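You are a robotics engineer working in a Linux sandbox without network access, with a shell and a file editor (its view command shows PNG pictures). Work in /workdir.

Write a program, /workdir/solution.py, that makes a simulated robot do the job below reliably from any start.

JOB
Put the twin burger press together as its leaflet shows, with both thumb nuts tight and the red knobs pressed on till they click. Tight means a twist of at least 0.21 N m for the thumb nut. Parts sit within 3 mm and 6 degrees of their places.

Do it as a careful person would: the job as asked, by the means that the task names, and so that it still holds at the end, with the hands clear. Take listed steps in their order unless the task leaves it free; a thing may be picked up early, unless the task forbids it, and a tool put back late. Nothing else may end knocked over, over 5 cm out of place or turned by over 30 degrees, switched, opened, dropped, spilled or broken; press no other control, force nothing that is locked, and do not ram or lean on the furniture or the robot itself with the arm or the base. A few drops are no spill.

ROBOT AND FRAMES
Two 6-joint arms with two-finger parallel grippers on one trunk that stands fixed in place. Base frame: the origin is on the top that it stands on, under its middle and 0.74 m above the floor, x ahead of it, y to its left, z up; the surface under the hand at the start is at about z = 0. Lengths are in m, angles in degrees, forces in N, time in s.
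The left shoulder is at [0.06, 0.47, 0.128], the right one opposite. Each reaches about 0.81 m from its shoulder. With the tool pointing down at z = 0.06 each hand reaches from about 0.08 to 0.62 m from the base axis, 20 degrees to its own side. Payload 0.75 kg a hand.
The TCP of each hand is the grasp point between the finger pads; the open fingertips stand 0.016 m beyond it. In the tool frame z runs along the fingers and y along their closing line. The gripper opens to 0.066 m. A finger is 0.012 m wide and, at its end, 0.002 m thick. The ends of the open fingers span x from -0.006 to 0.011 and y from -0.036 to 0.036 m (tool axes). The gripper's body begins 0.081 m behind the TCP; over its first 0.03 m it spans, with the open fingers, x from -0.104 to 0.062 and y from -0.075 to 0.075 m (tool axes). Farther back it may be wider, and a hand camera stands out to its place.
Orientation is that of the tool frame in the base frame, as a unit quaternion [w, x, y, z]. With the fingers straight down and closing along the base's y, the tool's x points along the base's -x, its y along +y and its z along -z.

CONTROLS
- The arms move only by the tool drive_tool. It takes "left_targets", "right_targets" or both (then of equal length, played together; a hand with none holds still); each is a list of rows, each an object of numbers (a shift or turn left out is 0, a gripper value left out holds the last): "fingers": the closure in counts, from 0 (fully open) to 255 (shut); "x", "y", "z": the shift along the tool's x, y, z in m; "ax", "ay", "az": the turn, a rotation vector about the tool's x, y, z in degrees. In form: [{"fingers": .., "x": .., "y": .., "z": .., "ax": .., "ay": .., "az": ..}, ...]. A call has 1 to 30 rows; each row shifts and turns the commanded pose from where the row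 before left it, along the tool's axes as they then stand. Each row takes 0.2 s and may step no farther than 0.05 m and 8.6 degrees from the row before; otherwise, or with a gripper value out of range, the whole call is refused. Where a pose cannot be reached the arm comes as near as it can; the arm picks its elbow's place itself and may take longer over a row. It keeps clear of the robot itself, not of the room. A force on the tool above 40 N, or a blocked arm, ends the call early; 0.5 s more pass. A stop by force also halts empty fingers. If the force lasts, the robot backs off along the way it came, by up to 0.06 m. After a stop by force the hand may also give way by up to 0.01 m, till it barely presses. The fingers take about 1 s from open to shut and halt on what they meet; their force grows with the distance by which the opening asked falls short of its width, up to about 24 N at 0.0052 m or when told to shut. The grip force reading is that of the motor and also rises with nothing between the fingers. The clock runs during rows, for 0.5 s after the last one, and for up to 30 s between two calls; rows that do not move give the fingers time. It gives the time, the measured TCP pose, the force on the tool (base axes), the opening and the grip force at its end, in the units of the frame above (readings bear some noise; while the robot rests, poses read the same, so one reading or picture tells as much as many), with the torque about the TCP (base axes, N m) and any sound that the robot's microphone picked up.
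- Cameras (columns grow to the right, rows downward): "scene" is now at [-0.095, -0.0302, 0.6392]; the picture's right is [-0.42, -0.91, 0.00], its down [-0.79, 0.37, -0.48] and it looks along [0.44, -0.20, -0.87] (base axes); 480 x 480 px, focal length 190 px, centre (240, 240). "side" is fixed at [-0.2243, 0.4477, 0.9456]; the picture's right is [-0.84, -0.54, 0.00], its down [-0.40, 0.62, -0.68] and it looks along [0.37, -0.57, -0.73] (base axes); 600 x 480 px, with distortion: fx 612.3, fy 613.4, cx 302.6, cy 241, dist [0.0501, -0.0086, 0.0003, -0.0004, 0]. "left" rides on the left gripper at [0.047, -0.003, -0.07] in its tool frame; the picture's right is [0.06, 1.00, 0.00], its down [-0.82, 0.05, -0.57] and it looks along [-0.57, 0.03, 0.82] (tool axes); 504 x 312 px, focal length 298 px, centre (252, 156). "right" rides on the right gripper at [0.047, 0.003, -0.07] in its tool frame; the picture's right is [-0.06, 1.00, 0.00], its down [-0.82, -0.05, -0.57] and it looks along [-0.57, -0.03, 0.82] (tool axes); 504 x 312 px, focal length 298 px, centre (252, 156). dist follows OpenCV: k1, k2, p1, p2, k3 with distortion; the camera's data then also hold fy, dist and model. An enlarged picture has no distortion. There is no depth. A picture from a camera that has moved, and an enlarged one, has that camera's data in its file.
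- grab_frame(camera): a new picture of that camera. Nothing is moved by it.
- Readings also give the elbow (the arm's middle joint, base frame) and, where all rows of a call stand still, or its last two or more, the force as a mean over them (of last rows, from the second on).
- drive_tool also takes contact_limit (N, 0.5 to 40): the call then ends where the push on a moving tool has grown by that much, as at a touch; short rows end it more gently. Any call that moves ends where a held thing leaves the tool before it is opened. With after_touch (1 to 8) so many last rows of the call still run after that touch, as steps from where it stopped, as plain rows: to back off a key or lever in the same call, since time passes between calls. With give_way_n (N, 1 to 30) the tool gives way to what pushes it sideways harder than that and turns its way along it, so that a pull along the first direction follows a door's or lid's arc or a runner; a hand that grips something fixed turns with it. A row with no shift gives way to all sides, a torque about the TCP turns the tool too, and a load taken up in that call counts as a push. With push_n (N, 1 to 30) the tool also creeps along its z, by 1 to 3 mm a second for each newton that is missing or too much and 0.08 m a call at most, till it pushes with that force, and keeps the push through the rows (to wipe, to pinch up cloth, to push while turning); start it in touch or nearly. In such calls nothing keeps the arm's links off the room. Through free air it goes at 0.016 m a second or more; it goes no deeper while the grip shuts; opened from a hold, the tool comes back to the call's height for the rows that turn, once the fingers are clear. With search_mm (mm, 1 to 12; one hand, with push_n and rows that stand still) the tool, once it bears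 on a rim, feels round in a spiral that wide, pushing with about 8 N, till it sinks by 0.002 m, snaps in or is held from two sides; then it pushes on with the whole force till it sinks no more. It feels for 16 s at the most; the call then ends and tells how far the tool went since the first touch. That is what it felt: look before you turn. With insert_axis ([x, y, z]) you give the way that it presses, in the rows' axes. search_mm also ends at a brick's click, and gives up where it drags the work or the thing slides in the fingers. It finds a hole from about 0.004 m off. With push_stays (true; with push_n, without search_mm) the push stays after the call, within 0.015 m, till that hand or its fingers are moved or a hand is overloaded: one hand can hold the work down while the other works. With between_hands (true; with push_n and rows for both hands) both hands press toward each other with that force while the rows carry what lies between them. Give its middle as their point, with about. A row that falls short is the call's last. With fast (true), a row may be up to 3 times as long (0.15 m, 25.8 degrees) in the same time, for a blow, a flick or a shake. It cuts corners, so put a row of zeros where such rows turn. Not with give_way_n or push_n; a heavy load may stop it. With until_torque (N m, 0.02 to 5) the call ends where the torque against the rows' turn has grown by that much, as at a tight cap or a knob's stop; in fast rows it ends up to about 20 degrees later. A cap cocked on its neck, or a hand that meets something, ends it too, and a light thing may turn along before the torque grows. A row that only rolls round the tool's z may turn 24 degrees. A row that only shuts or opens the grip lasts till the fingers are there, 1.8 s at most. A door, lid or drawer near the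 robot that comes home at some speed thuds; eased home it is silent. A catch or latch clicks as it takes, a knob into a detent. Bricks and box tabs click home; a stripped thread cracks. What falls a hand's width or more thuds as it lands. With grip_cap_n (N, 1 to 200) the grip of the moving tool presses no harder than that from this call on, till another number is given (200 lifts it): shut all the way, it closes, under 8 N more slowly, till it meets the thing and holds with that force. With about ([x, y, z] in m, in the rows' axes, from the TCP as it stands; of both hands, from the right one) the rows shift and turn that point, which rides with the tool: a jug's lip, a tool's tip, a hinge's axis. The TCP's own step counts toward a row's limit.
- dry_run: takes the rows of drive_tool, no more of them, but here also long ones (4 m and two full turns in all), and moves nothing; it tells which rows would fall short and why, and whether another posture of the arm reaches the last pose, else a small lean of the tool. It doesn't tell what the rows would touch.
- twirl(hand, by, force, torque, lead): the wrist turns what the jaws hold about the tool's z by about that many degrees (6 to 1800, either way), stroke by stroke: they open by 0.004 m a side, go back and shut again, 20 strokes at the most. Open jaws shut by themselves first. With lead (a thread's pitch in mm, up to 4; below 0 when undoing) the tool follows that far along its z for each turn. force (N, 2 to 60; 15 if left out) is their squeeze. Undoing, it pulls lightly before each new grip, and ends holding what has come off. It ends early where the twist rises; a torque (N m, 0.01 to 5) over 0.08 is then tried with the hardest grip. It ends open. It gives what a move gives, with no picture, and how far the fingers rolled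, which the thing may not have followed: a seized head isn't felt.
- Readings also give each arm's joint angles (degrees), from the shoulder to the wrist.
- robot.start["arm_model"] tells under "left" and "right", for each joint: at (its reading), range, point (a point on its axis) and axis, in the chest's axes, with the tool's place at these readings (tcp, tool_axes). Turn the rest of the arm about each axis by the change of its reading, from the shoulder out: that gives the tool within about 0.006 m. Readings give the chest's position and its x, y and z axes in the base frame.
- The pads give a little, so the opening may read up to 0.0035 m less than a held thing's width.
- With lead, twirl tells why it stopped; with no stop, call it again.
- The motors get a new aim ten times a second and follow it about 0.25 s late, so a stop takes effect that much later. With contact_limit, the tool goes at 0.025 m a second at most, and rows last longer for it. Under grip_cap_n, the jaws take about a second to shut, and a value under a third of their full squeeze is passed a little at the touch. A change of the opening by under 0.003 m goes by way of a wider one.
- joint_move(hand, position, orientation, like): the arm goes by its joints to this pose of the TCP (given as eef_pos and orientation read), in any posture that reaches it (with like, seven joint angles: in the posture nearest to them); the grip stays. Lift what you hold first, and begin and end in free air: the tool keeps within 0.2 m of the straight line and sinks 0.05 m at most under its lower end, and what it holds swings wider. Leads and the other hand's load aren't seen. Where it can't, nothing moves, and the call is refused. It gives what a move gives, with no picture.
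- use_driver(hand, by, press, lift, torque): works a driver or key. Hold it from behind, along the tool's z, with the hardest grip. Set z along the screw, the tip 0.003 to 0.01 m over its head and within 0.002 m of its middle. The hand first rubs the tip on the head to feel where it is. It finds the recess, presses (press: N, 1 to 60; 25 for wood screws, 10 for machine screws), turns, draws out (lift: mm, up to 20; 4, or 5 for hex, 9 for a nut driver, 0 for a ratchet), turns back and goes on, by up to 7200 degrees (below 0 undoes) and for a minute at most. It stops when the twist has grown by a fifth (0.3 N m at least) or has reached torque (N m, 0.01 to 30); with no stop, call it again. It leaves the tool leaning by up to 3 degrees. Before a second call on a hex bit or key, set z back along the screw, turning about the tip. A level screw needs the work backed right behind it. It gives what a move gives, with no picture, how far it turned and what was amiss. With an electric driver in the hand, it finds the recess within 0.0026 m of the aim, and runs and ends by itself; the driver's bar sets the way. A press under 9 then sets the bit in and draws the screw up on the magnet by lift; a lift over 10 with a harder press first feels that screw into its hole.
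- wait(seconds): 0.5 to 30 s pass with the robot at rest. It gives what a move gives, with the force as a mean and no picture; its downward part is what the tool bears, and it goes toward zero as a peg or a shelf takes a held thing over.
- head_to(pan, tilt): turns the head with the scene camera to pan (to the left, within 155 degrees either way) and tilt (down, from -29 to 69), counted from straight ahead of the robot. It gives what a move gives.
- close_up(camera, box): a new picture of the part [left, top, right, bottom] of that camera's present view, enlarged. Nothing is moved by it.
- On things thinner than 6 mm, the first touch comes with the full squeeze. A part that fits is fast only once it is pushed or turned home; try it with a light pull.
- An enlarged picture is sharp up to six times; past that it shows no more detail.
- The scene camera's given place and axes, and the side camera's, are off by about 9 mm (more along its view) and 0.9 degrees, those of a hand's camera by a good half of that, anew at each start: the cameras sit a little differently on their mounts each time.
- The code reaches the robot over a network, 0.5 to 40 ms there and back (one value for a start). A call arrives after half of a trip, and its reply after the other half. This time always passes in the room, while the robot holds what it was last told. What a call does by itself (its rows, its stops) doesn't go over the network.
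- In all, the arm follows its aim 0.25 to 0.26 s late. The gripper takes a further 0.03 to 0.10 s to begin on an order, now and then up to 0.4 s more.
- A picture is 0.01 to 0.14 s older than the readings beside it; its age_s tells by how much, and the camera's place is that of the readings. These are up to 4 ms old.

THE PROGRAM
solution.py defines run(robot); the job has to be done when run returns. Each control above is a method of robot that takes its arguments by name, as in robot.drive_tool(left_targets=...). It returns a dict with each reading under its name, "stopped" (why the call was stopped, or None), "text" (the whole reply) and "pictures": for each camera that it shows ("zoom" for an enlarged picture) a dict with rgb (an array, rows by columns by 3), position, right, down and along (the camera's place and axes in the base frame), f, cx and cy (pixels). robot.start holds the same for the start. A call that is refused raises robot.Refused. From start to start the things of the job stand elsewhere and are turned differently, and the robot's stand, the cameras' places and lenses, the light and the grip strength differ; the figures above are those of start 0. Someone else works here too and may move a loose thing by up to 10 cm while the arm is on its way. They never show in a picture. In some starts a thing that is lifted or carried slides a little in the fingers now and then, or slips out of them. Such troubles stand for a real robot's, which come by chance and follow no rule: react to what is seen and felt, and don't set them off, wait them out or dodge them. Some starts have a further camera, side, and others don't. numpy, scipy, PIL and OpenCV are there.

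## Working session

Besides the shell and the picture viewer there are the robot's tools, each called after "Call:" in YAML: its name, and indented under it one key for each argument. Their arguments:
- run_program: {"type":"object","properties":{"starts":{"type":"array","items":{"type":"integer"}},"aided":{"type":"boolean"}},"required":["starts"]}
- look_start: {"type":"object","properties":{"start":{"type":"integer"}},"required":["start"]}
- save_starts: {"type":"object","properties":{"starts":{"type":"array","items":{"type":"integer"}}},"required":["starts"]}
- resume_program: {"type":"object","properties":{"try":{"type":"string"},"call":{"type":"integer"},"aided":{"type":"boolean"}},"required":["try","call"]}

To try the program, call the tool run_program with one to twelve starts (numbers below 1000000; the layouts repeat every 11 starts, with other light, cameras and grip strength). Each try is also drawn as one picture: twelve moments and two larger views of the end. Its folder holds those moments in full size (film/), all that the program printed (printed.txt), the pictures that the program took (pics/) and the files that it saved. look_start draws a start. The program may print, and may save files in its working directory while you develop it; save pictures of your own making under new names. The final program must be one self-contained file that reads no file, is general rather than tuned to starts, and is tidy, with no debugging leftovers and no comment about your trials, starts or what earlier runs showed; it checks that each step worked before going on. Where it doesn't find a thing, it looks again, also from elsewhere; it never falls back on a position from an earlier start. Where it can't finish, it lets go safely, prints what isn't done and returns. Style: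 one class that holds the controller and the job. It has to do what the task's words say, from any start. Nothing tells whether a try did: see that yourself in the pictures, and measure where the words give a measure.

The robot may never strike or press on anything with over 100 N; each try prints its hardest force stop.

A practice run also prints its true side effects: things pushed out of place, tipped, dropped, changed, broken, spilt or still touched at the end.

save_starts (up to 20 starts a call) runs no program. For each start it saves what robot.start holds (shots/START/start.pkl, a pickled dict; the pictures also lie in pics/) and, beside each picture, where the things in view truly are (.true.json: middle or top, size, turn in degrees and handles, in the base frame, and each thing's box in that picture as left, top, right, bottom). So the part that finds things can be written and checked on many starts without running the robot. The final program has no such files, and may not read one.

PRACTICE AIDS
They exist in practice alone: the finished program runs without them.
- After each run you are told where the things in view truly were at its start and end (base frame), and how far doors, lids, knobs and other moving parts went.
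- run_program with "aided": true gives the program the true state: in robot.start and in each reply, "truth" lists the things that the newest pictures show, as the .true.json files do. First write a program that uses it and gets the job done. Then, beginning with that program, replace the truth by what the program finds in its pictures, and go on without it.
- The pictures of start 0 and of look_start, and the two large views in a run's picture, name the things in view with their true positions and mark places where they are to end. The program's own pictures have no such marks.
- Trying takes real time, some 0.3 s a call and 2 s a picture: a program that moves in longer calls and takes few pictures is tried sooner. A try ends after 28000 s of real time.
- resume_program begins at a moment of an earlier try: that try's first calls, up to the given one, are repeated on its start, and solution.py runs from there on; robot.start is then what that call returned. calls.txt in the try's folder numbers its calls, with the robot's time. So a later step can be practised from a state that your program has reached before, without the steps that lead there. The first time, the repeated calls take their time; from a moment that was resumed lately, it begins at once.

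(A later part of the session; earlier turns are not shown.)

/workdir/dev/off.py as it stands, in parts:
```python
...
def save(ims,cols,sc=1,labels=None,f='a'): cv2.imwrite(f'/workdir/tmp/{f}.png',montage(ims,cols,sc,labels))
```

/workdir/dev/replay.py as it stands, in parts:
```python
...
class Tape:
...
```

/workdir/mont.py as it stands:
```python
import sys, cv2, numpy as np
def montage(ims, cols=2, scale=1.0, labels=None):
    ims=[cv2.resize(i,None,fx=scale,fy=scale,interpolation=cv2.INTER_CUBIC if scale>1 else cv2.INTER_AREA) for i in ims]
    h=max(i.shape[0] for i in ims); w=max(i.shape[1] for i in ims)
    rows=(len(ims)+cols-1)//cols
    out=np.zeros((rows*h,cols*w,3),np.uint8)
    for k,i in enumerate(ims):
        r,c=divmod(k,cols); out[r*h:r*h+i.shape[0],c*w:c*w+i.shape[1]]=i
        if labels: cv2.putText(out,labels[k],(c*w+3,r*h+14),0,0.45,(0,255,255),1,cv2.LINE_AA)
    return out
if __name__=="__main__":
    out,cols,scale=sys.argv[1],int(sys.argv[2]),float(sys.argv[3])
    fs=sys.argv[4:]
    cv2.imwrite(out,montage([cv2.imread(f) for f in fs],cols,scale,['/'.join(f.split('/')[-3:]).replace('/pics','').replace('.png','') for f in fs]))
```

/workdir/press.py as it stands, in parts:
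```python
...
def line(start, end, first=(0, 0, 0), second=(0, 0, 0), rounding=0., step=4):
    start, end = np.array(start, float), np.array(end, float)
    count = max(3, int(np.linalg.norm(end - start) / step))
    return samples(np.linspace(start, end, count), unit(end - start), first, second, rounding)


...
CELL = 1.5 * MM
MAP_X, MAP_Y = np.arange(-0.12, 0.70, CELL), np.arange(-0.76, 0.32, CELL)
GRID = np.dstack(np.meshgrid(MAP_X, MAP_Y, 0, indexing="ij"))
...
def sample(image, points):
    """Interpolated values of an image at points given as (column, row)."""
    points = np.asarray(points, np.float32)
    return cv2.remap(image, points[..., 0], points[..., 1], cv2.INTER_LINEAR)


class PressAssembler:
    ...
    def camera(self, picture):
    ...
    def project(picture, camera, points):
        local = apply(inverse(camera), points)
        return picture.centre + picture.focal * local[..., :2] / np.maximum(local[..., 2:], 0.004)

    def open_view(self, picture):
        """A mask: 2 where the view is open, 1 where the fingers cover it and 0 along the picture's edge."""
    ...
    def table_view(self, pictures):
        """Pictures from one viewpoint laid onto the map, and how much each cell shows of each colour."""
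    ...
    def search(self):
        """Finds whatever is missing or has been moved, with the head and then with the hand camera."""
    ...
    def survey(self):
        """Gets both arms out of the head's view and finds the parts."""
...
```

```bash
cd /workdir; cat src/e_job.py
```

```text
    # ---- looking round ----

    def clear_left_arm(self):
        left = self.tool_reading("left")
        if left[1, 3] < 0.4:
            aside = pose([0.3 - left[0, 3], 0.47 - left[1, 3], max(0.26 - left[2, 3], 0)]) @ left
            self.call("drive_tool", left_targets=self.rows(left, blend(left, aside, 24)))

    def park(self):
        self.travel(pointing([0.34, -0.44, 0.27], 0))

    def viewpoint(self, spot, distance, turn=0., lean=0.):
        """A clear pose, near this turn and lean, from which the hand camera sees the spot between the fingers."""
        options = list(itertools.product(np.arange(-180, 180, 20) * DEG, np.arange(-30, 31, 10) * DEG, (0, 0.05)))
        yaw = heading(spot - SHOULDER) + turn
        tools = [pointing(spot, yaw + round_by, tip, [0.025 - 0.3 * (distance + more), 0, distance + more])
                 for round_by, tip, more in options]
        costs = np.array([abs(round_by) + 3 * abs(tip - lean) + 10 * more for round_by, tip, more in options])
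        return self.choose(tools, costs, OPEN, [0, 0, -0.01], load=self.held())

    def look_at(self, spot, distance, turn=0., lean=0.):
        """Takes the hand camera to a viewpoint; False if there is none."""
        tool = self.viewpoint(spot, distance, turn, lean)
        if tool is not None:
            self.travel(tool)
        return tool is not None

    def sweep(self, wanted):
        """Passes the hand camera over the table till the wanted things are found."""
        spots = [np.array([x, y, 0]) for y in (-0.52, -0.28, -0.04) for x in (0.2, 0.42)] + [np.array([0.06, -0.24, 0])]
        for turn in 0, np.pi / 2:
            hints = [thing.last_seen[:3, 3] * [1, 1, 0] for thing in wanted if thing.last_seen is not None]
            for spot in hints + spots:
                if all(thing.pose is not None for thing in wanted):
                    return
                if self.look_at(spot, 0.24, turn):
                    self.find(self.hand_pictures())

    def search(self):
        """Finds whatever is missing or has been moved, with the head and then with the hand camera."""
        self.park()
        self.table_unchanged()
        if self.missing() and not self.find(self.head_pictures()):
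            self.sweep(self.missing())
        self.map_room()
        if self.base.pose is None:
            raise RuntimeError("the base is nowhere to be seen")

    def survey(self):
        """Gets both arms out of the head's view and finds the parts."""
        self.clear_left_arm()
        self.park()
        self.call("head_to", pan=-30, tilt=54)
        self.first_survey = [self.develop(self.call("grab_frame", camera="scene")["pictures"]["scene"], False)]
        self.first_survey += self.head_pictures()
        self.find(self.first_survey)
        self.map_room()

    def calibrate(self):
        """Learns the errors of the arm and the hand camera from the fingers and from views of the base."""
        pictures = []
        for opening in 0.024, OPEN:
            self.grip(opening)
            pictures.append(self.zoom("right", self.hand_pictures()[0], np.array([[120, 40], [385, 195]]), 0))
        if not self.fit(pictures, self.fingers, 0.02, 0.45):
            raise RuntimeError("the hand camera does not show the fingers")
        spot, pictures = self.where(self.base)[:3, 3] + 0.03 * EZ, []
        for turn, lean in (-140, 0), (-70, 15), (0, -15), (0, 20), (70, -10), (140, 0):
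            if self.look_at(spot, 0.19, turn * DEG, lean * DEG):
                pictures += self.hand_pictures()
                pictures.append(self.zoom("right", pictures[-1], np.array([[115, 0], [390, 170]]), 0))
        doubt = self.covariance.copy()
        if not self.fit(pictures[::2], self.base, 0.05, 0.6):
            self.forget(self.base)
            raise RuntimeError("the hand camera does not show the base")
        self.covariance += 0.05 * doubt
        self.fit(pictures, self.base, 0.011)
        self.clutter = None
        self.map_room()

    # ---- taking a part and putting it down ----

    @staticmethod
    def gape(part, spare=18):
        return min(OPEN, (HANDLING[part.kind].width + spare) * MM)

    @staticmethod
    def overhang(part):
        """How far a part stands above the fingertips that hold it."""
        return (HANDLING[part.kind].height - HANDLING[part.kind].grip) * MM

    def grasp_for(self, part):
        """The best pose in which to take a part."""
        frame, handling = self.where(part), HANDLING[part.kind]
        radial = heading(frame[:3, 3] - SHOULDER)
        yaws = radial + np.arange(-170, 171, 10) * DEG
        if part.kind == "bridge":
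            yaws = heading(frame[:3, 0]) + np.array([0, np.pi])
        options = list(itertools.product(yaws, np.arange(-36, 37, 6) * DEG))
        tools = [pointing(apply(frame, (handling.grip + 4 * abs(np.sin(lean))) * MM * EZ), yaw, lean,
                          [handling.ahead * MM, 0, TIP]) for yaw, lean in options]
        costs = np.array([0.15 * abs(wrap(yaw - radial)) + 3 * abs(lean) + 2 * (abs(lean) > handling.lean * DEG + 1e-3)
                          for yaw, lean in options])
        retreats = [-tool[:3, 2] * (self.overhang(part) + 0.055) for tool in tools]
        tool = self.choose(tools, costs, self.gape(part), retreats, [part])
        if tool is None:
            raise RuntimeError(f"there is no way to take the {part.kind}")
        return tool

    def sight(self, part, tool, *doubts):
        """Looks at a part and returns the tool pose, shifted by as much as the part has."""
        before = self.where(part)
        if not self.follow_up(self.hand_pictures(part), part, *doubts, LYING if part.carrier is None else SLID):
            self.forget(part)
            raise RuntimeError(f"the {part.kind} is not where it was")
        after = self.where(part)
        return (after @ inverse(before) if part.kind == "bridge" else pose((after - before)[:3, 3])) @ tool

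    def reach_for(self, part):
        """Brings the open fingers round a part, looking at it on the way."""
        self.grip(OPEN)
        for _ in range(3):
            planned = self.grasp_for(part)
            self.travel(planned @ pose(-(self.overhang(part) + 0.055) * EZ))
            tool = self.sight(part, planned)
            if not self.table_unchanged():
                raise RuntimeError("something has been moved")
            if np.linalg.norm((tool - planned)[:3, 3]) < 0.009:
                break
        above = pose(-(self.overhang(part) + 0.01) * EZ)
        self.slide(tool @ above)
        tool = self.sight(part, tool, NUDGED)
        self.grip(self.gape(part))
        self.creep(tool @ above @ pose(0.005 * EZ), 0.006, -tool[:3, 2])
        self.trim(tool @ above, TIP * EZ, 1 * MM, 0.03 * (part.kind == "bridge"))
        if self.creep(tool, max(0.005, self.overhang(part) / 3), -tool[:3, 2]) > 2.5 * MM:
            raise RuntimeError(f"the fingers met something at the {part.kind}")

    def close_on(self, part):
        frame = self.where(part)
        self.grip(0)
        if abs(self.opening() / MM - HANDLING[part.kind].width + 1.2) > 3:
            self.forget(part)
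            raise RuntimeError(f"the fingers missed the {part.kind}")
        self.put(part, "hand", frame, (2, 1, 2, 2))
        part.pose[1, 3] = 0

    def take(self, part):
        self.reach_for(part)
        self.close_on(part)
        self.lift_to(self.where("hand") @ pose(-0.03 * EZ))
        self.watch(part)

    def watch(self, part, *others):
        """Measures how the hand holds a part; gives the pictures, which show the others too."""
        pictures = self.hand_pictures(part, *others)
        if self.opening() < 3 * MM or not self.follow_up(pictures, part, SLID, ASKEW):
            raise RuntimeError(f"the {part.kind} has slipped")
        return pictures

    def held_badly(self, part):
        """Whether the part sits in the fingers so that they cannot bring it to its place."""
        handling = HANDLING[part.kind]
        lean = np.arccos(min(-part.pose[2, 2], 1))
        tips = apply(inverse(part.pose), [handling.ahead * MM, 0, TIP])[2]
        return lean > (handling.lean + 4) * DEG or (part.kind in ("ring", "disc") and tips < 0.6 * handling.grip * MM)

    def tool_for(self, part, frame):
        """The tool pose that puts the held part at this pose, turned about its axis as little as may be."""
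        spin = heading((inverse(frame) @ self.where(part))[:3, 0])
        if part.kind == "bridge":
            spin = np.pi * np.round(spin / np.pi)
        return frame @ pose(turn=spin * EZ) @ inverse(part.pose)

    def release_for(self, part, frame, rise):
        """The best tool pose in which to set the held part at this pose, coming down from rise above it."""
        spins = np.array([0, np.pi]) if part.kind == "bridge" else np.arange(0, 360, 10) * DEG
        tools = np.array([frame @ pose(turn=spin * EZ) @ inverse(part.pose) for spin in spins])
        inward = unit((self.where(self.base)[:3, 3] - frame[:3, 3]) * [1, 1, 0]) * (part.kind != "bridge")
        costs = 0.2 * abs(solve_arm(tools)[:, 5]) + 0.6 * tools[:, :3, 0] @ inward
        return self.choose(tools, costs, self.gape(part, 12), rise * EZ)

    def let_go(self, part, carrier):
        frame = self.where(part)
        self.relax()
        self.grip(self.gape(part, 12))
        self.put(part, carrier, frame, (1, 1, 1, 1))

    def free_spots(self, part):
        """Places on the table with room for the part and the hand, the best first."""
        spots = np.array([SHOULDER * [1, 1, 0] + radius * np.array([np.cos(angle), np.sin(angle), 0])
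                          for radius in np.arange(0.26, 0.5, 0.02) for angle in np.arange(-9, 95, 4) * DEG])
        yaws = heading((spots - SHOULDER).T) + np.pi / 2
        frames = [pose(spot, yaw * EZ) for spot, yaw in zip(spots, yaws)]
        points = np.array([apply(frame, part.shape.edges[::5, :3] * [1, 1, 0] + 0.008 * EZ) for frame in frames])
        free = np.minimum(self.distance_to_things(points), self.distance_to_room(points)).min(1)
        costs = np.linalg.norm(spots - self.where(part)[:3, 3], axis=1) - 10 * free.clip(None, 0.055)
        return [frames[index] for index in np.argsort(costs)[:12]]

    def set_aside(self, part):
        """Sets the held part down on a free spot where the hand can take it from straight above."""
        for frame in self.free_spots(part):
            tool = self.release_for(part, frame, 0.03)
            if tool is not None:
                break
        else:
            raise RuntimeError(f"there is no room to set the {part.kind} down")
        self.travel(pose(0.025 * EZ) @ tool)
        self.follow_up(self.hand_pictures(part), part, SLID, ASKEW)
        self.creep(self.tool_for(part, frame), 0.006)
        self.let_go(part, None)
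        self.rise(self.overhang(part) + 0.035)
        frame = self.where(part)
        self.put(part, None, pose(frame[:3, 3] * [1, 1, 0], heading(frame[:3, 0]) * EZ), LYING)

    # ---- putting the press together ----

    def place_of(self, kind, side, height=None):
        """The pose of a part at its place, or over it with its underside at this height in mm."""
        handling = HANDLING[kind]
        height = handling.rest if height is None else height
        return self.where(self.base) @ pose(np.array([handling.pitch * side, 0, height]) * MM)

    def miss(self, part, frame):
        """How far the part is beside and above this pose, and how much it is tilted against it."""
        local = inverse(frame) @ self.where(part)
        beside = np.hypot(*local[:2, 3]) + (0.088 * abs(local[1, 0]) if part.kind == "bridge" else 0)
        return beside, local[2, 3], np.arccos(min(abs(local[2, 2]), 1))

    def in_place(self, part, side, height=None):
        """Whether the part is at its place, or on its way there and no higher than this."""
        if part is None or part.pose is None:
            return False
        beside, above, tilt = self.miss(part, self.place_of(part.kind, side))
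        slack = 0 if height is None else height - HANDLING[part.kind].rest
        return beside < 3 * MM and -3 < above / MM < slack + 2 and tilt < 5.5 * DEG

    def line_up(self, part, side):
        """Measures the held part, the base and the part that takes it."""
        mate = self.fitted.get((HANDLING[part.kind].mate, side))
        pictures = self.watch(part, *[mate] * (mate is not None))
        if not self.follow_up(pictures, self.base, NUDGED, LYING):
            self.forget(self.base)
            raise RuntimeError("the base is not where it was")
        if mate is not None:
            self.follow_up(pictures, mate, NUDGED)

    def over_place(self, part, side, height, centred=False):
        """The tool pose that holds the part at this height over the part that takes it, or over its place."""
        frame, mate = self.place_of(part.kind, side, height), self.fitted.get((HANDLING[part.kind].mate, side))
        if mate is not None and not centred:
            frame[:2, 3] = apply(self.where(mate), HANDLING[mate.kind].height * MM * EZ)[:2]
        return self.tool_for(part, frame)

    def lower_in(self, part, side, offset):
        """Lowers the held part into its place, aiming finely before each narrow fit; stops where it catches."""
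        handling = HANDLING[part.kind]
        for gate in handling.gates:
            if self.where(part)[2, 3] > gate * MM:
                tool = pose(offset) @ self.over_place(part, side, gate + 2)
                self.creep(tool, 0.005)
                self.trim(tool, part.pose[:3, 3], 0.55 * MM, 0.06 * (part.kind == "bridge"))
                if self.creep(pose(offset) @ self.over_place(part, side, max(gate - 4, handling.depth)), 0.003) > 2 * MM:
                    return
        self.creep(self.over_place(part, side, handling.depth, part.kind == "plunger"), 0.006)

    def insert(self, part, side):
        """Carries the held part over its place and puts it in; where it catches, lifts it and aims again."""
        handling = HANDLING[part.kind]
        hover = (max(handling.gates[0] + 35, 115) - handling.depth) * MM
        tool = self.release_for(part, self.place_of(part.kind, side, handling.depth), hover)
        if tool is None:
            raise RuntimeError(f"there is no room to put the {part.kind} in")
        self.travel(pose(hover * EZ) @ tool)
        self.line_up(part, side)
        gate = handling.gates[0]
        for offset in 0.7 * MM * np.array([0 * EX, 0 * EX, EX, EY, -EX, -EY]):
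            if self.held_badly(part):
                raise RuntimeError(f"the {part.kind} has shifted in the fingers")
            self.lift_to(self.over_place(part, side, gate + 10))
            self.line_up(part, side)
            self.lower_in(part, side, offset)
            self.line_up(part, side)
            if self.in_place(part, side, handling.depth):
                return
            gate = min((gate for gate in handling.gates if gate + 3 > self.where(part)[2, 3] / MM), default=gate)
        raise RuntimeError(f"the {part.kind} does not go in")

    def check_on_press(self, part, side, *frames):
        """Measures the base and a part that was left on it, be it at its place or near one of these poses."""
        self.put(part, self.base, (frames or [self.place_of(part.kind, side)])[0], SLID)
        pictures = self.hand_pictures(part)
        self.follow_up(pictures, self.base, (2, 0, 0, 2))
        return self.guess(pictures, part, self.base, [self.place_of(part.kind, side), *frames], SLID, 0.65)

    def stroke_for(self, tool):
        """The widest range of wrist angles through which the hand can turn in this pose."""
        postures = np.tile(solve_arm(tool), (31, 1))
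        postures[:, 5] = np.linspace(-150, 150, 31) * DEG
        ranges, count = ndimage.label(self.clearance(postures, OPEN, self.known()) > 0.5)
        if not count:
            raise RuntimeError("there is no room to turn the nut")
        return postures[ranges == np.bincount(ranges)[1:].argmax() + 1, 5][[0, -1]]

    def grip_nut(self, nut, side):
        """Measures a nut on its stud and takes hold of it right over its axis; gives its way left, in turns."""
        handling, pictures = HANDLING["nut"], self.hand_pictures(nut)
        self.follow_up(pictures, self.base, NUDGED, LYING)
        if not self.follow_up(pictures, nut, (0.3, 1, 0.5, 0), SLID) or not self.in_place(nut, side, 101):
            raise RuntimeError("the nut is not on its stud")
        height = self.miss(nut, self.place_of("nut", side, 0))[1] / MM
        tool = self.place_of("nut", side, height + handling.grip - 0.5) @ pointing(0, 0, 0, TIP * EZ)
        tool = tool @ pose(turn=heading((inverse(tool) @ self.where("hand"))[:3, 0]) * EZ)
        offset = inverse(tool) @ self.where("hand")
        if offset[2, 3] > 1.5 * MM or np.linalg.norm(turn_of(offset)) > 1.5 * DEG:
            self.lift_to(pose(0.003 * EZ) @ tool)
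        self.creep(tool, 0.004)
        self.trim(tool, TIP * EZ, 0.55 * MM)
        self.grip(0)
        if abs(self.opening() / MM - handling.width + 1.2) > 3:
            raise RuntimeError("the fingers missed the nut")
        return (height - handling.rest) / THREAD

    def snug(self, last, friction):
        """Turns the held nut in ever smaller steps till it is tight (True) or the wrist is at its last angle."""
        twists = [0]
        while self.posture()[5] < last:
            twist = self.roll(np.clip((TWIST - twists[-1]) / 0.013, 3, 20) * DEG)
            twists.append(TWIST if twist is None else twist - friction)
            if twists[-1] > TWIST - 0.02 or (len(twists) > 4 and min(twists[-4:]) > TIGHT + 0.02):
                return True
        return False

    def tighten(self, nut, side):
        """Runs a nut down its stud stroke by stroke, and tightens it. One that goes stiff early is turned back."""
        first, last = self.stroke_for(self.where("hand"))
        frictions = []
        for _ in range(int(14 * 2 * np.pi / (last - first + 0.3))):
            frictions.append(self.roll(first - self.posture()[5]) or 0)
            turns = self.grip_nut(nut, side) - 0.55
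            tight = turns < 0.1 and self.snug(last, np.median(frictions))
            if turns >= 0.1 and self.roll(min(2 * np.pi * turns, last - first), until_torque=TWIST) is None:
                self.roll(first - self.posture()[5])
            self.grip(self.gape(nut, 12))
            if tight:
                return
        raise RuntimeError("the nut does not come tight")

    def press_on(self):
        """Presses the held knob down, and once more and harder if it has not clicked."""
        for force in 25, 30:
            self.drive([STILL] * 12, push_n=force)
            if "snap" in self.heard or "click" in self.heard:
                break

    def fit_part(self, kind, side, part):
        """Does one step with this part, going on from wherever the part is now."""
        handling, self.heard = HANDLING[kind], ""
        if part.carrier is self.base and kind != "nut" and self.in_place(part, side):
            return
        if part.carrier is self.base and kind in ("nut", "knob") and self.in_place(part, side, handling.depth + 1):
            self.reach_for(part)
            if kind == "knob":
                self.close_on(part)
        else:
            if part.carrier != "hand":
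                self.take(part)
            if self.held_badly(part):
                self.set_aside(part)
                self.take(part)
            self.insert(part, side)
        if part.carrier == "hand":
            if kind == "knob":
                self.press_on()
            self.let_go(part, self.base)
        if kind == "nut":
            self.tighten(part, side)
        frame = self.where(part)
        self.rise(self.overhang(part) + 0.03)
        if not self.check_on_press(part, side, frame) or not self.in_place(part, side):
            raise RuntimeError(f"the {kind} does not sit at its place")

    def recover(self, side, part, regrip):
        """After a setback: gets the hand clear, and finds out where everything is."""
        self.drive([STILL] * 4)
        if self.held() is not None and self.opening() < 3 * MM:
            self.forget(self.held())
        if self.held() is None:
            self.grip(self.opening() + 0.012)
        self.rise(max(0.16 - self.where("hand")[2, 3], 0.02))
        if self.held() is None:
            self.grip(OPEN)
        if part is not None and part.pose is None and self.base.pose is not None:
            self.seek_on_press(part, side)
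        self.search()
        if self.held() is not None and regrip:
            self.set_aside(part)

    def seek_on_press(self, part, side):
        """Looks whether a part that was lost over its place has come to rest there."""
        handling = HANDLING[part.kind]
        place = self.place_of(part.kind, side)
        if part.last_seen is None or np.linalg.norm((part.last_seen - place)[:2, 3]) > 0.04:
            return
        frames = [self.place_of(part.kind, side, height) for height in (handling.rest, handling.depth, *handling.gates)]
        for turn in 0, np.pi / 2:
            if part.pose is None and self.look_at(place[:3, 3] + handling.height * MM * EZ, 0.08, turn):
                self.put(part, self.base, place, ASKEW)
                pictures = self.hand_pictures(part)
                if not self.guess(pictures, part, self.base, frames, SLID):
                    self.guess(pictures, part, self.base, frames, ASKEW)

    def choose_part(self, kind, side):
        """The nearest loose part of this kind."""
        loose = [part for part in self.known() if part.kind == kind and part.carrier is None]
        if not loose:
            raise RuntimeError(f"no {kind} is to be seen")
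        return min(loose, key=lambda part: np.linalg.norm((self.where(part) - self.place_of(kind, side))[:3, 3]))

    def do_step(self, kind, side):
        """Fits one part, with several attempts."""
        part = None
        for attempt in range(7):
            try:
                if attempt:
                    self.recover(side, part, attempt % 2 == 0)
                if part is None or part.carrier is None:
                    part = self.choose_part(kind, side)
                self.fit_part(kind, side, part)
                self.fitted[kind, side] = part
                return
            except (RuntimeError, self.robot.Refused) as setback:
                print(f"Setback with a {kind}: {setback}.")
        raise RuntimeError(f"the {kind} could not be fitted")

    def get_ready(self):
        self.survey()
        for attempt in range(3):
            try:
                if self.base.pose is None:
                    self.search()
                self.calibrate()
                if self.missing():
                    self.search()
                return
            except RuntimeError as setback:
                print(f"Setback: {setback}.")
        raise RuntimeError("the robot could not find its bearings")

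    def withdraw(self):
        """Puts down whatever the hand holds and takes the hand away."""
        try:
            if self.held() is not None:
                self.rise(max(0.16 - self.where("hand")[2, 3], 0.02))
                self.set_aside(self.held())
            self.grip(OPEN)
            self.park()
        except (RuntimeError, self.robot.Refused) as setback:
            print(f"The hand could not withdraw: {setback}.")

    def assemble(self):
        try:
            self.get_ready()
            for kind, side in STEPS:
                self.do_step(kind, side)
        except (RuntimeError, self.robot.Refused) as setback:
            print(f"Giving up: {setback}.")
        self.withdraw()
        left = [kind for kind, side in STEPS if (kind, side) not in self.fitted]
        print(f"Not fitted: {', '.join(left)}." if left else "The press is put together.")


def run(robot):
    PressAssembler(robot).assemble()
```

```bash
cd /workdir; cat dev/wrap.py; cat dev/ed.py; cat dev/replay.py; cat dev/ov.py; cat dev/w1.py; ls dev runs | head -100; nproc
```

```text
"""Development wrapper: logs calls, fits and moves of press.PressAssembler."""
import sys,pickle,traceback,time,os,json
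sys.path[:0]=['/workdir','/workdir/dev']
import numpy as np, cv2
from press import *
np.set_printoptions(suppress=True,linewidth=200,precision=1)
def overlay(A,p,things):
    im=p.rgb[...,::-1].copy();m=A.open_view(p)
    for t in things:
        if t.pose is None: continue
        o=A.outline(p,t,m)
        if len(o.scale)<4: continue
        off,w=A.nearest_edges(p,o,.5*MM)
        for (a,b),k in zip(o.pixels,w): cv2.circle(im,(int(a*16),int(b*16)),10,(255,0,255) if k>.25 else (255,255,0),-1,cv2.LINE_AA,4)
    return im
class Dev(PressAssembler):
    def __init__(s,robot):
        s.f=open('log.txt','w',buffering=1);s.n=0;s.depth=0;s.k=0;s.t0=time.time();os.makedirs('ov',exist_ok=True);s.raw=[];s.shares=[];super().__init__(robot)
    def say(s,*a): print(f'{s.n:4d} {s.reading["clock"]:6.1f}',' '*s.depth,*a,file=s.f)
    def call(s,control,**k):
        r=super().call(control,**k);s.n+=1
        s.raw.append((s.n,control,k,{a:b for a,b in r.items() if a not in('pictures','truth')}))
        t=r['text']
        if control=='dry_run':
            if 'fall short' in t: s.say('DRY',t[:200].replace('\n',' | '))
        elif control not in('grab_frame','close_up'):
            extra=[l for l in t.split('\n') if not l.startswith(('left_','right_','chest','head pan','clock','right joints allow','left joints allow'))]
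            if extra or 'push_n' in k: s.say('CALL',control,{a:b for a,b in k.items() if 'targets' not in a},' | '.join(extra)[:330],'tool',s.where('hand')[:3,3]/MM,'open',r['right_grip_width'])
        return r
    def match(s,*a):
        r=super().match(*a);s.shares.append(r[0]);return r
    def fit(s,pictures,t,reach,enough=.65):
        b=s.frame(t,pictures[0].joints)[0]
        ok=super().fit(pictures,t,reach,enough);s.k+=1
        a=s.frame(t,pictures[0].joints)[0];loc=t.pose
        s.say(f'fit#{s.k} {t.kind}','ok' if ok else 'NO',' '.join(f'{x:.2f}' for x in s.shares),'at',a[:3,3]/MM,'d',(a-b)[:3,3]/MM,'tilt',a[:2,2]/DEG,*(['in hand',loc[:3,3]/MM,f'{np.arccos(min(1,-loc[2,2]))/DEG:.0f}'] if t.carrier=='hand' else []),f'yaw {heading(a[:3,0])/DEG:.1f}'*(t.kind=='base'));s.shares=[]
        if pictures[0].joints is not None:
            sel=pictures[:2] if len(pictures)<5 else pictures[1:4:2]
            cv2.imwrite(f'ov/{s.k:03d}.jpg',np.hstack([overlay(s,p,[t]) for p in sel]),[1,88])
        return ok
    def follow(s,postures):
        try: super().follow(postures)
        finally:
            e=s.where('hand');g=chain(postures[-1])[-1]
            s.say('move',len(postures),'to',g[:3,3]/MM,'err',(e-g)[:3,3]/MM,'F',np.array(s.reading.get('right_mean force',s.reading['right_contact_force'])))
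    def choose(s,tools,costs,opening,retreat,ignore=(),load=None):
        t=super().choose(tools,costs,opening,retreat,ignore,load)
        s.say('choose',None if t is None else f'q {solve_arm(t)/DEG} lean {np.arccos(min(1,-t[2,2]))/DEG:.0f} room {s.clearance(solve_arm(t),opening,ignore,load):.2f}');return t
    def grip(s,o):
        super().grip(o);s.say(f'grip {o/MM:.0f} -> {s.opening()/MM:.1f}')
    def roll(s,a,**k):
        t=super().roll(a,**k);s.say(f'roll {a/DEG:.0f} twist',t and round(t,2),'tool',s.where('hand')[:3,3]/MM);return t
    def miss(s,part,frame):
        m=super().miss(part,frame)
        if m[0]<.03: s.say('miss',np.array(m)/[MM,MM,DEG])
        return m
    def forget(s,t):
        s.say('FORGET',t.kind);super().forget(t)
def traced(name):
    def f(s,*a,**k):
        s.say('>>',name,*[getattr(x,'kind',x) for x in a if not isinstance(x,(np.ndarray,list))]);s.depth+=1
        try: return getattr(super(Dev,s),name)(*a,**k)
        except RuntimeError as e:
            if not getattr(e,'said',0): s.say('!!',name,e);e.said=1
            raise
        finally: s.depth-=1
    setattr(Dev,name,f)
for n in('survey','calibrate','take','insert','lower_in','set_aside','let_go','do_step','tighten','press_on','recover','search','sweep','seek_on_press','stand_up','withdraw'):
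    if hasattr(PressAssembler,n): traced(n)
def snapshot(A):
    st={k:v for k,v in A.__dict__.items() if k not in('robot','f','raw')}
    st['first_survey']=[SimpleNamespace(**{k:v for k,v in vars(p).items() if k not in('slopes','grain')}) for p in A.first_survey]
    st['reading']={k:v for k,v in A.reading.items() if k!='pictures'}
    os.makedirs('state',exist_ok=True);pickle.dump(st,open(f'state/{A.n}.pkl','wb'))
def _do_step(s,*a,_f=Dev.do_step):
    snapshot(s);return _f(s,*a)
Dev.do_step=_do_step
def restore(A,run,n):
    st=pickle.load(open(f'/workdir/runs/{run}/state/{n}.pkl','rb'))
    for k in('t0','depth'): st.pop(k,None)
    A.__dict__.update(st);A.n=n;A.reading=A.robot.start
    for t in A.things:
        t.shape=SHAPES[t.kind]
        for k,v in vars(A.fresh).items(): t.__dict__.setdefault(k,v)
def go_on(A,steps=99):
    try:
        for st in [st for st in STEPS if st not in A.fitted][:steps]: A.do_step(*st)
    except RuntimeError as e: print('Giving up',e)
    A.withdraw()
def run(robot,job=Dev.assemble,state=None):
    A=Dev(robot);A.fresh=SimpleNamespace(**vars(A.base))
    import shutil;shutil.copy('/workdir/press.py','press.py')
    if state: restore(A,*state)
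    else: pickle.dump(dict(robot.start),open('start.pkl','wb'))
    try: job(A)
    except Exception as e:
        A.say(traceback.format_exc());print('CRASHED',repr(e)[:150])
    finally:
        A.say('errors',A.errors[:6]/DEG,A.errors[6:9]/MM,'wall',A.wall,'real',time.time()-A.t0)
        pickle.dump(A.raw,open('raw.pkl','wb'))
import glob
def sub(old,new):
    hits=[f for f in glob.glob('/workdir/src/*.py') if old in open(f).read()]
    assert len(hits)==1 and open(hits[0]).read().count(old)==1,(hits,old[:70])
    s=open(hits[0]).read();open(hits[0],'w').write(s.replace(old,new))
def method(name,new):
    import re
    for f in glob.glob('/workdir/src/*.py'):
        s=open(f).read()
        m=re.search(r'^(    @staticmethod\n)?    def '+name+r'\(.*?\n(?=\n    (def |@|# ----)|\n\ndef |\n?\Z)',s,re.S|re.M)
        if m:
            new=new.strip('\n')
            open(f,'w').write(s[:m.start()]+(new+'\n'+s[m.end():] if new else s[m.end()+1:]));return
    raise KeyError(name)
"""replay.py RUN CALL: re-runs the recorded replies through the code that made them, saves the state at that call."""
import sys,pickle,glob,json,os,importlib.util
sys.path[:0]=['/workdir','/workdir/dev']
import numpy as np, cv2
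class Stop(BaseException): pass
def shot(f):
    d=json.load(open(f));d['rgb']=cv2.imread(f[:-4]+'png')[...,::-1].copy();return d
class Tape:
    Refused=type('Refused',(Exception,),{})
    def __init__(s,run,stop):
        s.raw=pickle.load(open(run+'/raw.pkl','rb'));s.n=0;s.stop=stop
        s.pics=sorted((f for f in glob.glob(run+'/pics/*.json') if not os.path.basename(f).startswith('000') and 'true' not in f),key=lambda f:int(os.path.basename(f).split('_')[0]))
        num=run.rstrip('/').split('start')[-1];f=run+'/start.pkl'
        s.start=pickle.load(open(f if os.path.exists(f) else f'/workdir/shots/{num}/start.pkl','rb'))
    def __getattr__(s,name):
        def f(**k):
            if s.n==s.stop: raise Stop
            n,c,a,r=s.raw[s.n];s.n+=1
            assert c==name,(n,c,name)
            r=dict(r)
            if c in('grab_frame','close_up'): p=s.pics.pop(0);r['pictures']={p[:-5].split('_')[-1]:shot(p)}
            return r
        return f
def state(A): return {k:v for k,v in A.__dict__.items() if k not in('robot','f','raw')}
if __name__=='__main__':
    run,n=sys.argv[1],int(sys.argv[2])
    spec=importlib.util.spec_from_file_location('old',sys.argv[3] if len(sys.argv)>3 else run+'/press.py');old=importlib.util.module_from_spec(spec);spec.loader.exec_module(old)
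    A=old.PressAssembler(Tape(run,n))
    try: A.assemble()
    except Stop: pass
    os.makedirs(run+'/state',exist_ok=True);pickle.dump(state(A),open(f'{run}/state/{n}.pkl','wb'));print('saved',A.robot.n,list(A.fitted),A.held() and A.held().kind)
import sys,cv2,numpy as np
run=sys.argv[1];ims=[]
for k in sys.argv[2:]:
    half=k[-1]=='z';n=int(k.rstrip('z'))
    im=cv2.imread(f'/workdir/runs/{run}/ov/{n:03d}.jpg');im=(im[:,-504:] if half else im[:,:504]).copy()
    cv2.putText(im,k,(4,16),0,.55,(0,255,255),2);ims.append(im)
while len(ims)%2: ims.append(ims[0]*0)
cv2.imwrite('/workdir/tmp/a.png',np.vstack([np.hstack(ims[i:i+2]) for i in range(0,len(ims),2)]))
from off import *
from replay import Tape
ims=[]
for s in (21,28):
    A=PressAssembler(Tape(f'/workdir/runs/014_start{s}',99));A.survey()
    v=A.table_view(A.first_survey)
    col=np.zeros(GRID.shape,np.uint8)
    for p in sorted(A.first_survey,key=lambda p:p.focal):
        px=A.project(p,A.camera(p)[0],GRID);ins=sample(A.open_view(p),px)==2;col[ins]=sample(p.rgb,px)[ins]
    for im in(col[...,::-1].copy(),cv2.cvtColor((v.wood*255).astype(np.uint8),cv2.COLOR_GRAY2BGR)):
        j=int((A.wall+.015-MAP_Y[0])/CELL);cv2.line(im,(j,0),(j,999),(0,0,255),1);ims.append(im[::-1,::-1])
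save(ims,2,.7)
dev:
__pycache__
bundle.py
cal0.py
cal1.py
cal2.py
cal3.py
cal4.py
collect1.py
d1.py
d2.py
d3.py
d4.py
ed.py
fake.py
fit0.py
g1.py
g2.py
k1.py
k2.py
k3.py
k4.py
k5.py
k6.py
k7.py
lab.py
m1.py
m2.py
off.py
ov.py
press_v2.py
replay.py
s1.py
show.py
t.py
t1.py
t2.py
w1.py
wrap.py

runs:
002_start1
003_start0
004_start0
005_start0
006_start0
006_start2
006_start5
007_start1
007_start10
007_start11
007_start12
007_start2
007_start3
007_start4
007_start5
007_start6
007_start7
007_start8
007_start9
008_start0
008_start3
008_start9
009_start7
009_start8
010_start2
010_start4
010_start8
011_start8
012_start2
013_start2
014_start20
014_start21
014_start22
014_start23
014_start24
014_start25
014_start26
014_start27
014_start28
014_start29
014_start30
014_start31
015_start28
2
```

View /workdir/tmp/a.png

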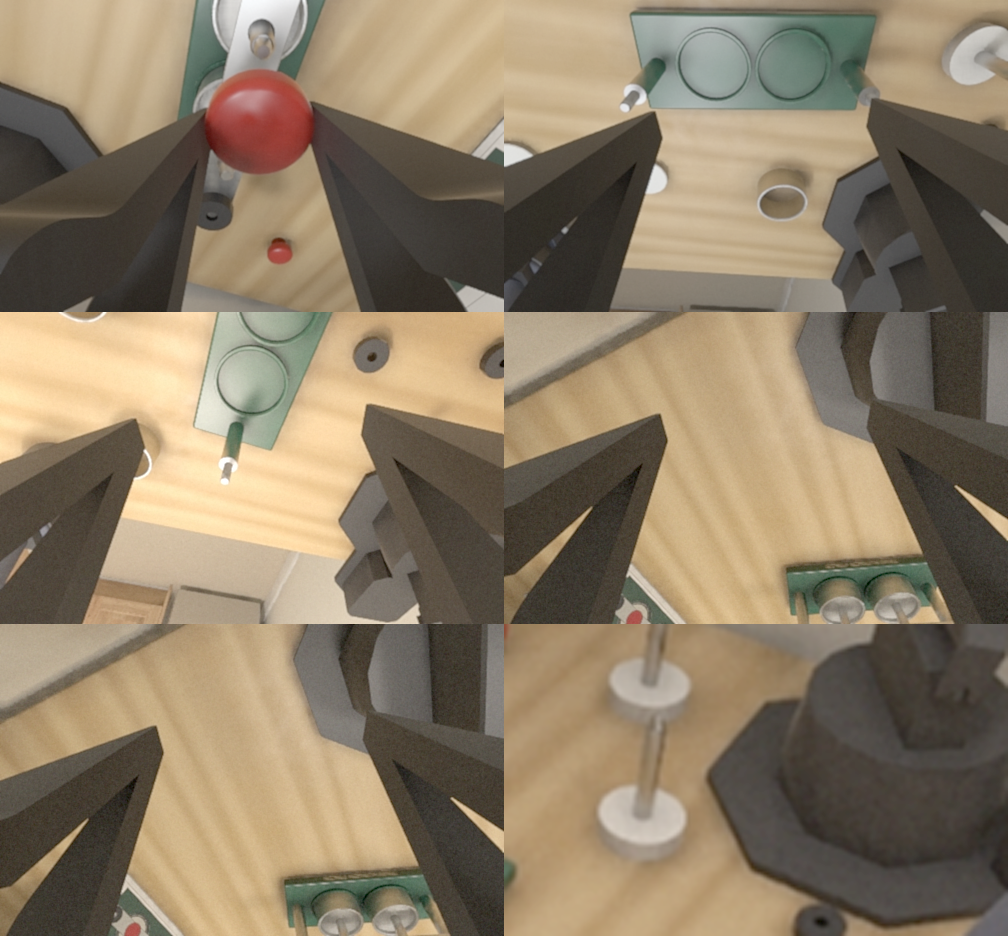

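```bash
cd /workdir; cat dev/off.py; cat > dev/w2.py <<'E'
from off import *
from replay import Tape
ims=[]
for s in range(20,32):
    A=PressAssembler(Tape(f'/workdir/runs/014_start{s}',99))
    try: A.survey()
    except BaseException as e: print('ex',repr(e))
    v=A.table_view(A.first_survey)
    band=abs(MAP_X-0.38)<0.15
    prof=np.median(v.wood[band],0);prof=v.wood[band].mean(0)
    step=ndimage.gaussian_filter1d(prof,2,order=1)*(abs(MAP_Y+.625)<.095)
    y=MAP_Y[step.argmax()]
    col=np.zeros(GRID.shape,np.uint8)
    for p in sorted(A.first_survey,key=lambda p:p.focal):
        px=A.project(p,A.camera(p)[0],GRID);ins=sample(A.open_view(p),px)==2;col[ins]=sample(p.rgb,px)[ins]
    im=col[...,::-1].copy()
    for yy,c in((A.wall+.015,(0,0,255)),(y,(0,255,0))):
        j=int((yy-MAP_Y[0])/CELL);cv2.line(im,(j,150),(j,250),c,2)
    ims.append(np.ascontiguousarray(im[::-1,::-1][:,-250:]))
    print(s,round(A.wall+.015,3),round(y,3),round(step.max(),3))
save(ims,6,.7)
E
cd dev; python3 w2.py
```

```text
import sys,pickle,glob,importlib,types
sys.path[:0]=['/workdir','/workdir/dev']
import numpy as np, cv2
from mont import montage
import lab
np.set_printoptions(suppress=True,linewidth=170,precision=2)
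src=''.join(open(f).read() for f in sorted(glob.glob('/workdir/src/[a-z]_*.py')))
open('/workdir/press.py','w').write(src)
from press import *
import press
NAMES={'press base':'base','press bridge':'bridge','mould ring':'ring','mould disc':'disc','press plunger':'plunger','thumb nut':'nut','push knob':'knob'}
def mk(st): return PressAssembler(types.SimpleNamespace(start=st,Refused=Exception))
def dev(A,p):
    A.reading=p['st'];q=A.develop(p,p['cam']=='right');q.tag=p['tag'];return q
def truth(run): return pickle.load(open(run+'/log.pkl','rb'))[0][2]
def tpose(t): return pose([*t['centre'][:2],0],[0,0,t['yaw']*DEG])
def overlay(A,p,things=None,sc=1):
    im=cv2.resize(p.rgb[...,::-1],None,fx=sc,fy=sc,interpolation=cv2.INTER_CUBIC);m=A.open_view(p)
    cs,_=cv2.findContours(m,cv2.RETR_LIST,cv2.CHAIN_APPROX_SIMPLE);cv2.drawContours(im,[(c*sc).astype(np.int32) for c in cs],-1,(255,200,0),1)
    for t in things or A.things:
        if t.pose is None: continue
        o=A.outline(p,t,m)
        if len(o.scale)<4: continue
        off,w=A.nearest_edges(p,o,.5*MM)
        for (a,b),k in zip((o.pixels+.5)*sc-.5,w): cv2.circle(im,(int(a*16),int(b*16)),14,(255,0,255) if k>.25 else (255,255,0),-1,cv2.LINE_AA,4)
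    return im
def save(ims,cols,sc=1,labels=None,f='a'): cv2.imwrite(f'/workdir/tmp/{f}.png',montage(ims,cols,sc,labels))
20 -0.589 -0.589 0.185
21 -0.76 -0.571 0.194
22 -0.591 -0.592 0.195
23 -0.562 -0.562 0.192
24 -0.63 -0.63 0.193
25 -0.588 -0.588 0.189
26 -0.586 -0.588 0.195
27 -0.642 -0.643 0.194
28 -0.64 -0.642 0.188
29 -0.648 -0.648 0.185
30 -0.624 -0.624 0.189
31 -0.579 -0.58 0.187
```

```bash
cd /workdir; python3 - <<'E'
import re,glob,collections,numpy as np
d=collections.defaultdict(list)
for f in glob.glob('runs/014_start*/log.txt'):
    for l in open(f):
        m=re.search(r'fit#\d+ (\w+) (ok|NO) ([\d. ]+?) at \[\s*(\S+)\s+(\S+)\s+(\S+?)\s*\]',l)
        if m:
            k=m[1]+(' hand' if 'in hand' in l else ' press' if float(m[6])>10 else '')
            d[k].append(float(m[3].split()[-1]))
for k,v in sorted(d.items()): print(f'{k:15s}',len(v),np.round(np.percentile(v,[2,10,25,50,75,90]),2))
E
grep -n "do_step knob" runs/014_start26/log.txt; ls runs/014_start26/state runs/014_start28/state runs/014_start23/state runs/014_start31/state | tr '\n' ' '
```

```text
base            720 [0.56 0.78 0.84 0.89 0.93 0.97]
bridge          30 [0.96 0.97 0.98 1.   1.   1.  ]
bridge hand     41 [0.84 0.93 0.95 0.97 0.99 1.  ]
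bridge press    9 [0.91 0.92 0.93 0.96 0.98 1.  ]
disc            84 [0.79 0.87 0.92 0.95 0.97 0.99]
disc hand       103 [0.89 0.94 0.96 0.98 0.99 1.  ]
disc press      27 [0.76 0.84 0.92 0.96 0.98 1.  ]
fingers hand    14 [0.95 0.96 0.97 0.98 0.99 1.  ]
knob            75 [0.15 0.92 0.95 0.96 0.99 1.  ]
knob hand       133 [0.89 0.91 0.93 0.96 0.98 0.99]
knob press      17 [0.93 0.94 0.95 0.96 0.97 0.97]
nut             72 [0.21 0.87 0.9  0.93 0.96 0.98]
nut hand        82 [0.82 0.86 0.89 0.94 0.97 0.98]
nut press       182 [0.84 0.88 0.9  0.93 0.94 0.95]
plunger         78 [0.54 0.77 0.82 0.89 0.93 0.96]
plunger hand    93 [0.61 0.68 0.82 0.86 0.89 0.96]
plunger press   126 [0.   0.   0.   0.1  0.88 0.94]
ring            72 [0.82 0.86 0.89 0.95 0.97 0.98]
ring hand       102 [0.84 0.88 0.9  0.93 0.96 0.97]
ring press      149 [0.   0.79 0.86 0.92 0.95 0.97]
750: 688  873.2  >> do_step knob 1
838: 774  969.4  >> do_step knob -1
runs/014_start23/state: 135.pkl 181.pkl 262.pkl 324.pkl 373.pkl 41.pkl 429.pkl 544.pkl 724.pkl 772.pkl 79.pkl  runs/014_start26/state: 115.pkl 158.pkl 240.pkl 323.pkl 370.pkl 40.pkl 413.pkl 567.pkl 688.pkl 774.pkl 78.pkl  runs/014_start28/state: 135.pkl 211.pkl 253.pkl 299.pkl 40.pkl 97.pkl  runs/014_start31/state: 156.pkl 39.pkl 80.pkl 
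```

```bash
cd /workdir; sed -n '838,1010p' runs/014_start26/log.txt | grep -v "  move" | cut -c1-170 | head -70; grep "fit#.* plunger" runs/014_start26/log.txt | grep -v hand | cut -c1-130 | head -14 | tail -7
```

```text
 774  969.4  >> do_step knob -1
 774  969.4   >> take knob
 775  970.8    grip 66 -> 65.6
 776  970.8    choose q [ 5.  24.1 95.6 -0.  60.3 79.6] lean 0 room 1.21
 779  976.6    fit#191 knob ok 1.00 at [ 496.4 -431.4   -0. ] d [ 1.4 -2.4 -0. ] tilt [-0.  0.] 
 783  979.6    fit#192 knob ok 0.95 at [ 497.  -431.3   -0. ] d [0.6 0.  0. ] tilt [-0.  0.] 
 784  980.9    grip 50 -> 50.6
 790  990.4    grip 0 -> 30.6
 793  992.3    fit#193 knob ok 0.99 at [ 498.5 -431.2   29.2] d [0.  0.1 0.3] tilt [-0.4  0.7] in hand [ 3.   0.1 29.4] 1 
 793  992.3   >> insert knob -1
 794  992.3    choose q [ 60.7  -3.8 110.6  -0.8  73.  -77.6] lean 1 room 2.50
 799 1004.5    fit#194 knob ok 0.97 at [ 223.3 -188.2  156.9] d [-0.   0.   0.1] tilt [ 0.5 -0.2] in hand [ 3.   0.1 29.2] 1 
 799 1004.5    fit#195 base ok 0.83 at [ 190.7 -176.8    0. ] d [ 0.2  0.6 -0. ] tilt [ 0. -0.] yaw 162.8
 799 1004.5    fit#196 plunger NO 0.46 at [ 226.9 -188.3   26.6] d [0. 0. 0.] tilt [ 0.  -0.1] 
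 803 1007.0    fit#197 knob ok 0.97 at [ 227.6 -186.4  131.5] d [ 0.  -0.1  0.1] tilt [-0.1 -0.3] in hand [ 3.   0.1 29.1] 1 
 803 1007.0    fit#198 base ok 0.87 at [ 191.5 -176.7    0. ] d [0.7 0.1 0. ] tilt [ 0. -0.] yaw 162.7
 803 1007.0    fit#199 plunger NO 0.00 at [ 227.6 -188.3   26.6] d [0. 0. 0.] tilt [ 0.  -0.1] 
 803 1007.0    >> lower_in knob -1
 812 1015.7    fit#200 knob ok 0.91 at [ 227.8 -187.5  123.8] d [ 0.  -0.1  0.1] tilt [-0.  -0.5] in hand [ 3.1  0.1 29.1] 1 
 812 1015.7    fit#201 base ok 0.85 at [ 192.  -176.8    0. ] d [ 0.6 -0.1 -0. ] tilt [ 0. -0.] yaw 162.8
 812 1015.7    fit#202 plunger NO 0.00 at [ 228.2 -188.3   26.6] d [0. 0. 0.] tilt [ 0.  -0.1] 
 812 1015.7    miss [ 1.2 12.3  0.4]
 816 1017.5    fit#203 knob ok 0.96 at [ 227.9 -190.9  129.4] d [ 0.2 -0.1  0.2] tilt [-0.5  0.5] in hand [ 3.3  0.1 28.9] 0 
 816 1017.5    fit#204 base ok 0.84 at [ 191.9 -177.     0. ] d [-0.2 -0.2 -0. ] tilt [ 0. -0.] yaw 162.8
 816 1017.5    fit#205 plunger NO 0.00 at [ 228.  -188.5   26.6] d [0. 0. 0.] tilt [ 0.  -0.1] 
 816 1017.5    >> lower_in knob -1
 824 1025.0    fit#206 knob ok 0.95 at [ 228.6 -186.9  123.3] d [-0.2  0.3 -0.2] tilt [ 0.4 -1.4] in hand [ 3.   0.  29.1] 1 
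 824 1025.0    fit#207 base ok 0.87 at [ 192.2 -176.7    0. ] d [0.4 0.2 0. ] tilt [ 0. -0.] yaw 162.8
 824 1025.0    fit#208 plunger NO 0.00 at [ 228.4 -188.3   26.6] d [0. 0. 0.] tilt [ 0.  -0.1] 
 824 1025.0    miss [ 1.9 11.9  1.4]
 829 1028.3    fit#209 knob ok 0.98 at [ 226.9 -187.5  131.6] d [ 0.2 -0.2  0.2] tilt [-0.1  0.6] in hand [ 3.3  0.1 28.9] 0 
 829 1028.3    fit#210 base ok 0.84 at [ 191.7 -177.     0. ] d [-0.5 -0.3 -0. ] tilt [ 0. -0.] yaw 162.7
 829 1028.3    fit#211 plunger NO 0.00 at [ 227.9 -188.6   26.6] d [0. 0. 0.] tilt [ 0.  -0.1] 
 829 1028.3    >> lower_in knob -1
 838 1037.1    fit#212 knob ok 0.95 at [ 228.9 -188.   123.9] d [-0.1  0.1 -0. ] tilt [ 0.  -0.7] in hand [ 3.2  0.1 28.9] 1 
 838 1037.1    fit#213 base ok 0.84 at [ 192.3 -176.9    0. ] d [ 0.6  0.1 -0. ] tilt [ 0. -0.] yaw 162.9
 838 1037.1    fit#214 plunger NO 0.00 at [ 228.5 -188.4   26.6] d [0. 0. 0.] tilt [ 0.  -0.1] 
 838 1037.1    miss [ 2.2 12.4  0.6]
 842 1038.8    fit#215 knob ok 0.91 at [ 228.6 -190.3  130.7] d [ 0.1 -0.   0.1] tilt [-0.   0.4] in hand [ 3.3  0.1 28.8] 0 
 842 1038.8    fit#216 base ok 0.88 at [ 192.3 -177.     0. ] d [-0.  -0.1 -0. ] tilt [ 0. -0.] yaw 162.9
 842 1038.8    fit#217 plunger NO 0.00 at [ 228.5 -188.5   26.6] d [0. 0. 0.] tilt [ 0.  -0.1] 
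 842 1038.8    >> lower_in knob -1
 852 1048.6    fit#218 knob ok 0.94 at [ 228.5 -187.6  123.8] d [-0.1  0.1 -0.1] tilt [ 0.3 -0.5] in hand [ 3.1  0.1 28.9] 1 
 852 1048.6    fit#219 base ok 0.84 at [ 192.5 -177.1    0. ] d [ 0.3 -0.1 -0. ] tilt [ 0. -0.] yaw 162.9
 852 1048.6    fit#220 plunger NO 0.00 at [ 228.7 -188.6   26.6] d [0. 0. 0.] tilt [ 0.  -0.1] 
 852 1048.6    miss [ 1.6 12.4  0.5]
 856 1050.3    fit#221 knob ok 0.96 at [ 226.7 -191.   126.9] d [ 0.1 -0.1  0.2] tilt [0.4 0.9] in hand [ 3.3  0.2 28.7] 1 
 856 1050.3    fit#222 base ok 0.82 at [ 192.3 -176.9    0. ] d [-0.2  0.3  0. ] tilt [ 0. -0.] yaw 163.0
 856 1050.3    fit#223 plunger NO 0.00 at [ 228.5 -188.2   26.6] d [0. 0. 0.] tilt [ 0.  -0.1] 
 856 1050.3    >> lower_in knob -1
 864 1057.3    fit#224 knob ok 0.90 at [ 227.5 -188.3  124.4] d [-0.1  0.1 -0.1] tilt [ 0.1 -0.7] in hand [ 3.1  0.2 28.8] 1 
 864 1057.3    fit#225 base ok 0.87 at [ 192.4 -177.     0. ] d [ 0.  -0.2 -0. ] tilt [ 0. -0.] yaw 163.1
 864 1057.3    fit#226 plunger NO 0.00 at [ 228.6 -188.4   26.6] d [0. 0. 0.] tilt [ 0.  -0.1] 
 864 1057.3    miss [ 0.9 12.9  0.6]
 869 1060.4    fit#227 knob ok 0.95 at [ 227.4 -188.2  131.1] d [ 0.  -0.   0.1] tilt [ 0.3 -0. ] in hand [ 3.2  0.2 28.7] 1 
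 869 1060.4    fit#228 base ok 0.86 at [ 192.5 -177.1    0. ] d [ 0.1 -0.1 -0. ] tilt [ 0. -0.] yaw 162.9
 869 1060.4    fit#229 plunger NO 0.00 at [ 228.7 -188.5   26.6] d [0. 0. 0.] tilt [ 0.  -0.1] 
 869 1060.4    >> lower_in knob -1
 877 1068.3    fit#230 knob ok 0.95 at [ 229.  -189.   124.2] d [-0.  0. -0.] tilt [-0.  -0.4] in hand [ 3.1  0.2 28.8] 1 
 877 1068.3    fit#231 base ok 0.88 at [ 192.6 -177.     0. ] d [0.  0.1 0. ] tilt [ 0. -0.] yaw 163.1
 877 1068.3    fit#232 plunger NO 0.00 at [ 228.8 -188.3   26.6] d [0. 0. 0.] tilt [ 0.  -0.1] 
 877 1068.3    miss [ 2.5 12.7  0.4]
 877 1068.3    !! insert the knob does not go in
 877 1068.3   >> recover -1 knob False
 879 1071.7    >> search
 881 1078.0   >> insert knob -1
 882 1078.0    choose q [ 60.6  -3.5 110.5  -1.   72.9 -77.9] lean 1 room 2.48
 886 1084.8    fit#233 knob ok 0.97 at [ 230.9 -187.7  150.7] d [-0.2  0.1 -0.1] tilt [1.4 0.6] in hand [ 2.9  0.2 28.9] 2 
 886 1084.8    fit#234 base ok 0.82 at [ 192.5 -177.3    0. ] d [-0.1 -0.3 -0. ] tilt [ 0. -0.] yaw 163.0
 886 1084.8    fit#235 plunger NO 0.50 at [ 228.7 -188.7   26.6] d [0. 0. 0.] tilt [ 0.  -0.1] 
 323  394.8   fit#86 plunger ok 0.96 at [ 156.8 -165.    27.7] d [1.1 0.8 0.7] tilt [-0.2 -0. ] 
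 328  402.1    fit#87 plunger ok 0.96 at [208.1 -23.3  -0. ] d [-0.8 -0.4 -0. ] tilt [-0.  0.] 
 332  405.1    fit#88 plunger ok 0.94 at [208.1 -22.9  -0. ] d [ 0.   0.3 -0. ] tilt [-0.  0.] 
 370  449.6   fit#100 plunger ok 0.95 at [ 225.8 -186.6   26.6] d [ 1.8 -0.8 -0.4] tilt [ 0.  -0.1] 
 747  939.6    fit#182 plunger ok 0.93 at [ 156.1 -165.3   27.3] d [-0.9  0.1 -0.4] tilt [-0.1 -0.1] 
 751  942.1    fit#185 plunger ok 1.00 at [ 155.9 -165.2   27.3] d [-0.2  0.   0. ] tilt [-0.1 -0.1] 
 767  959.6    fit#188 plunger ok 1.00 at [ 156.3 -165.4   27.3] d [ 0.1 -0.1  0. ] tilt [-0.1 -0.1] 
```

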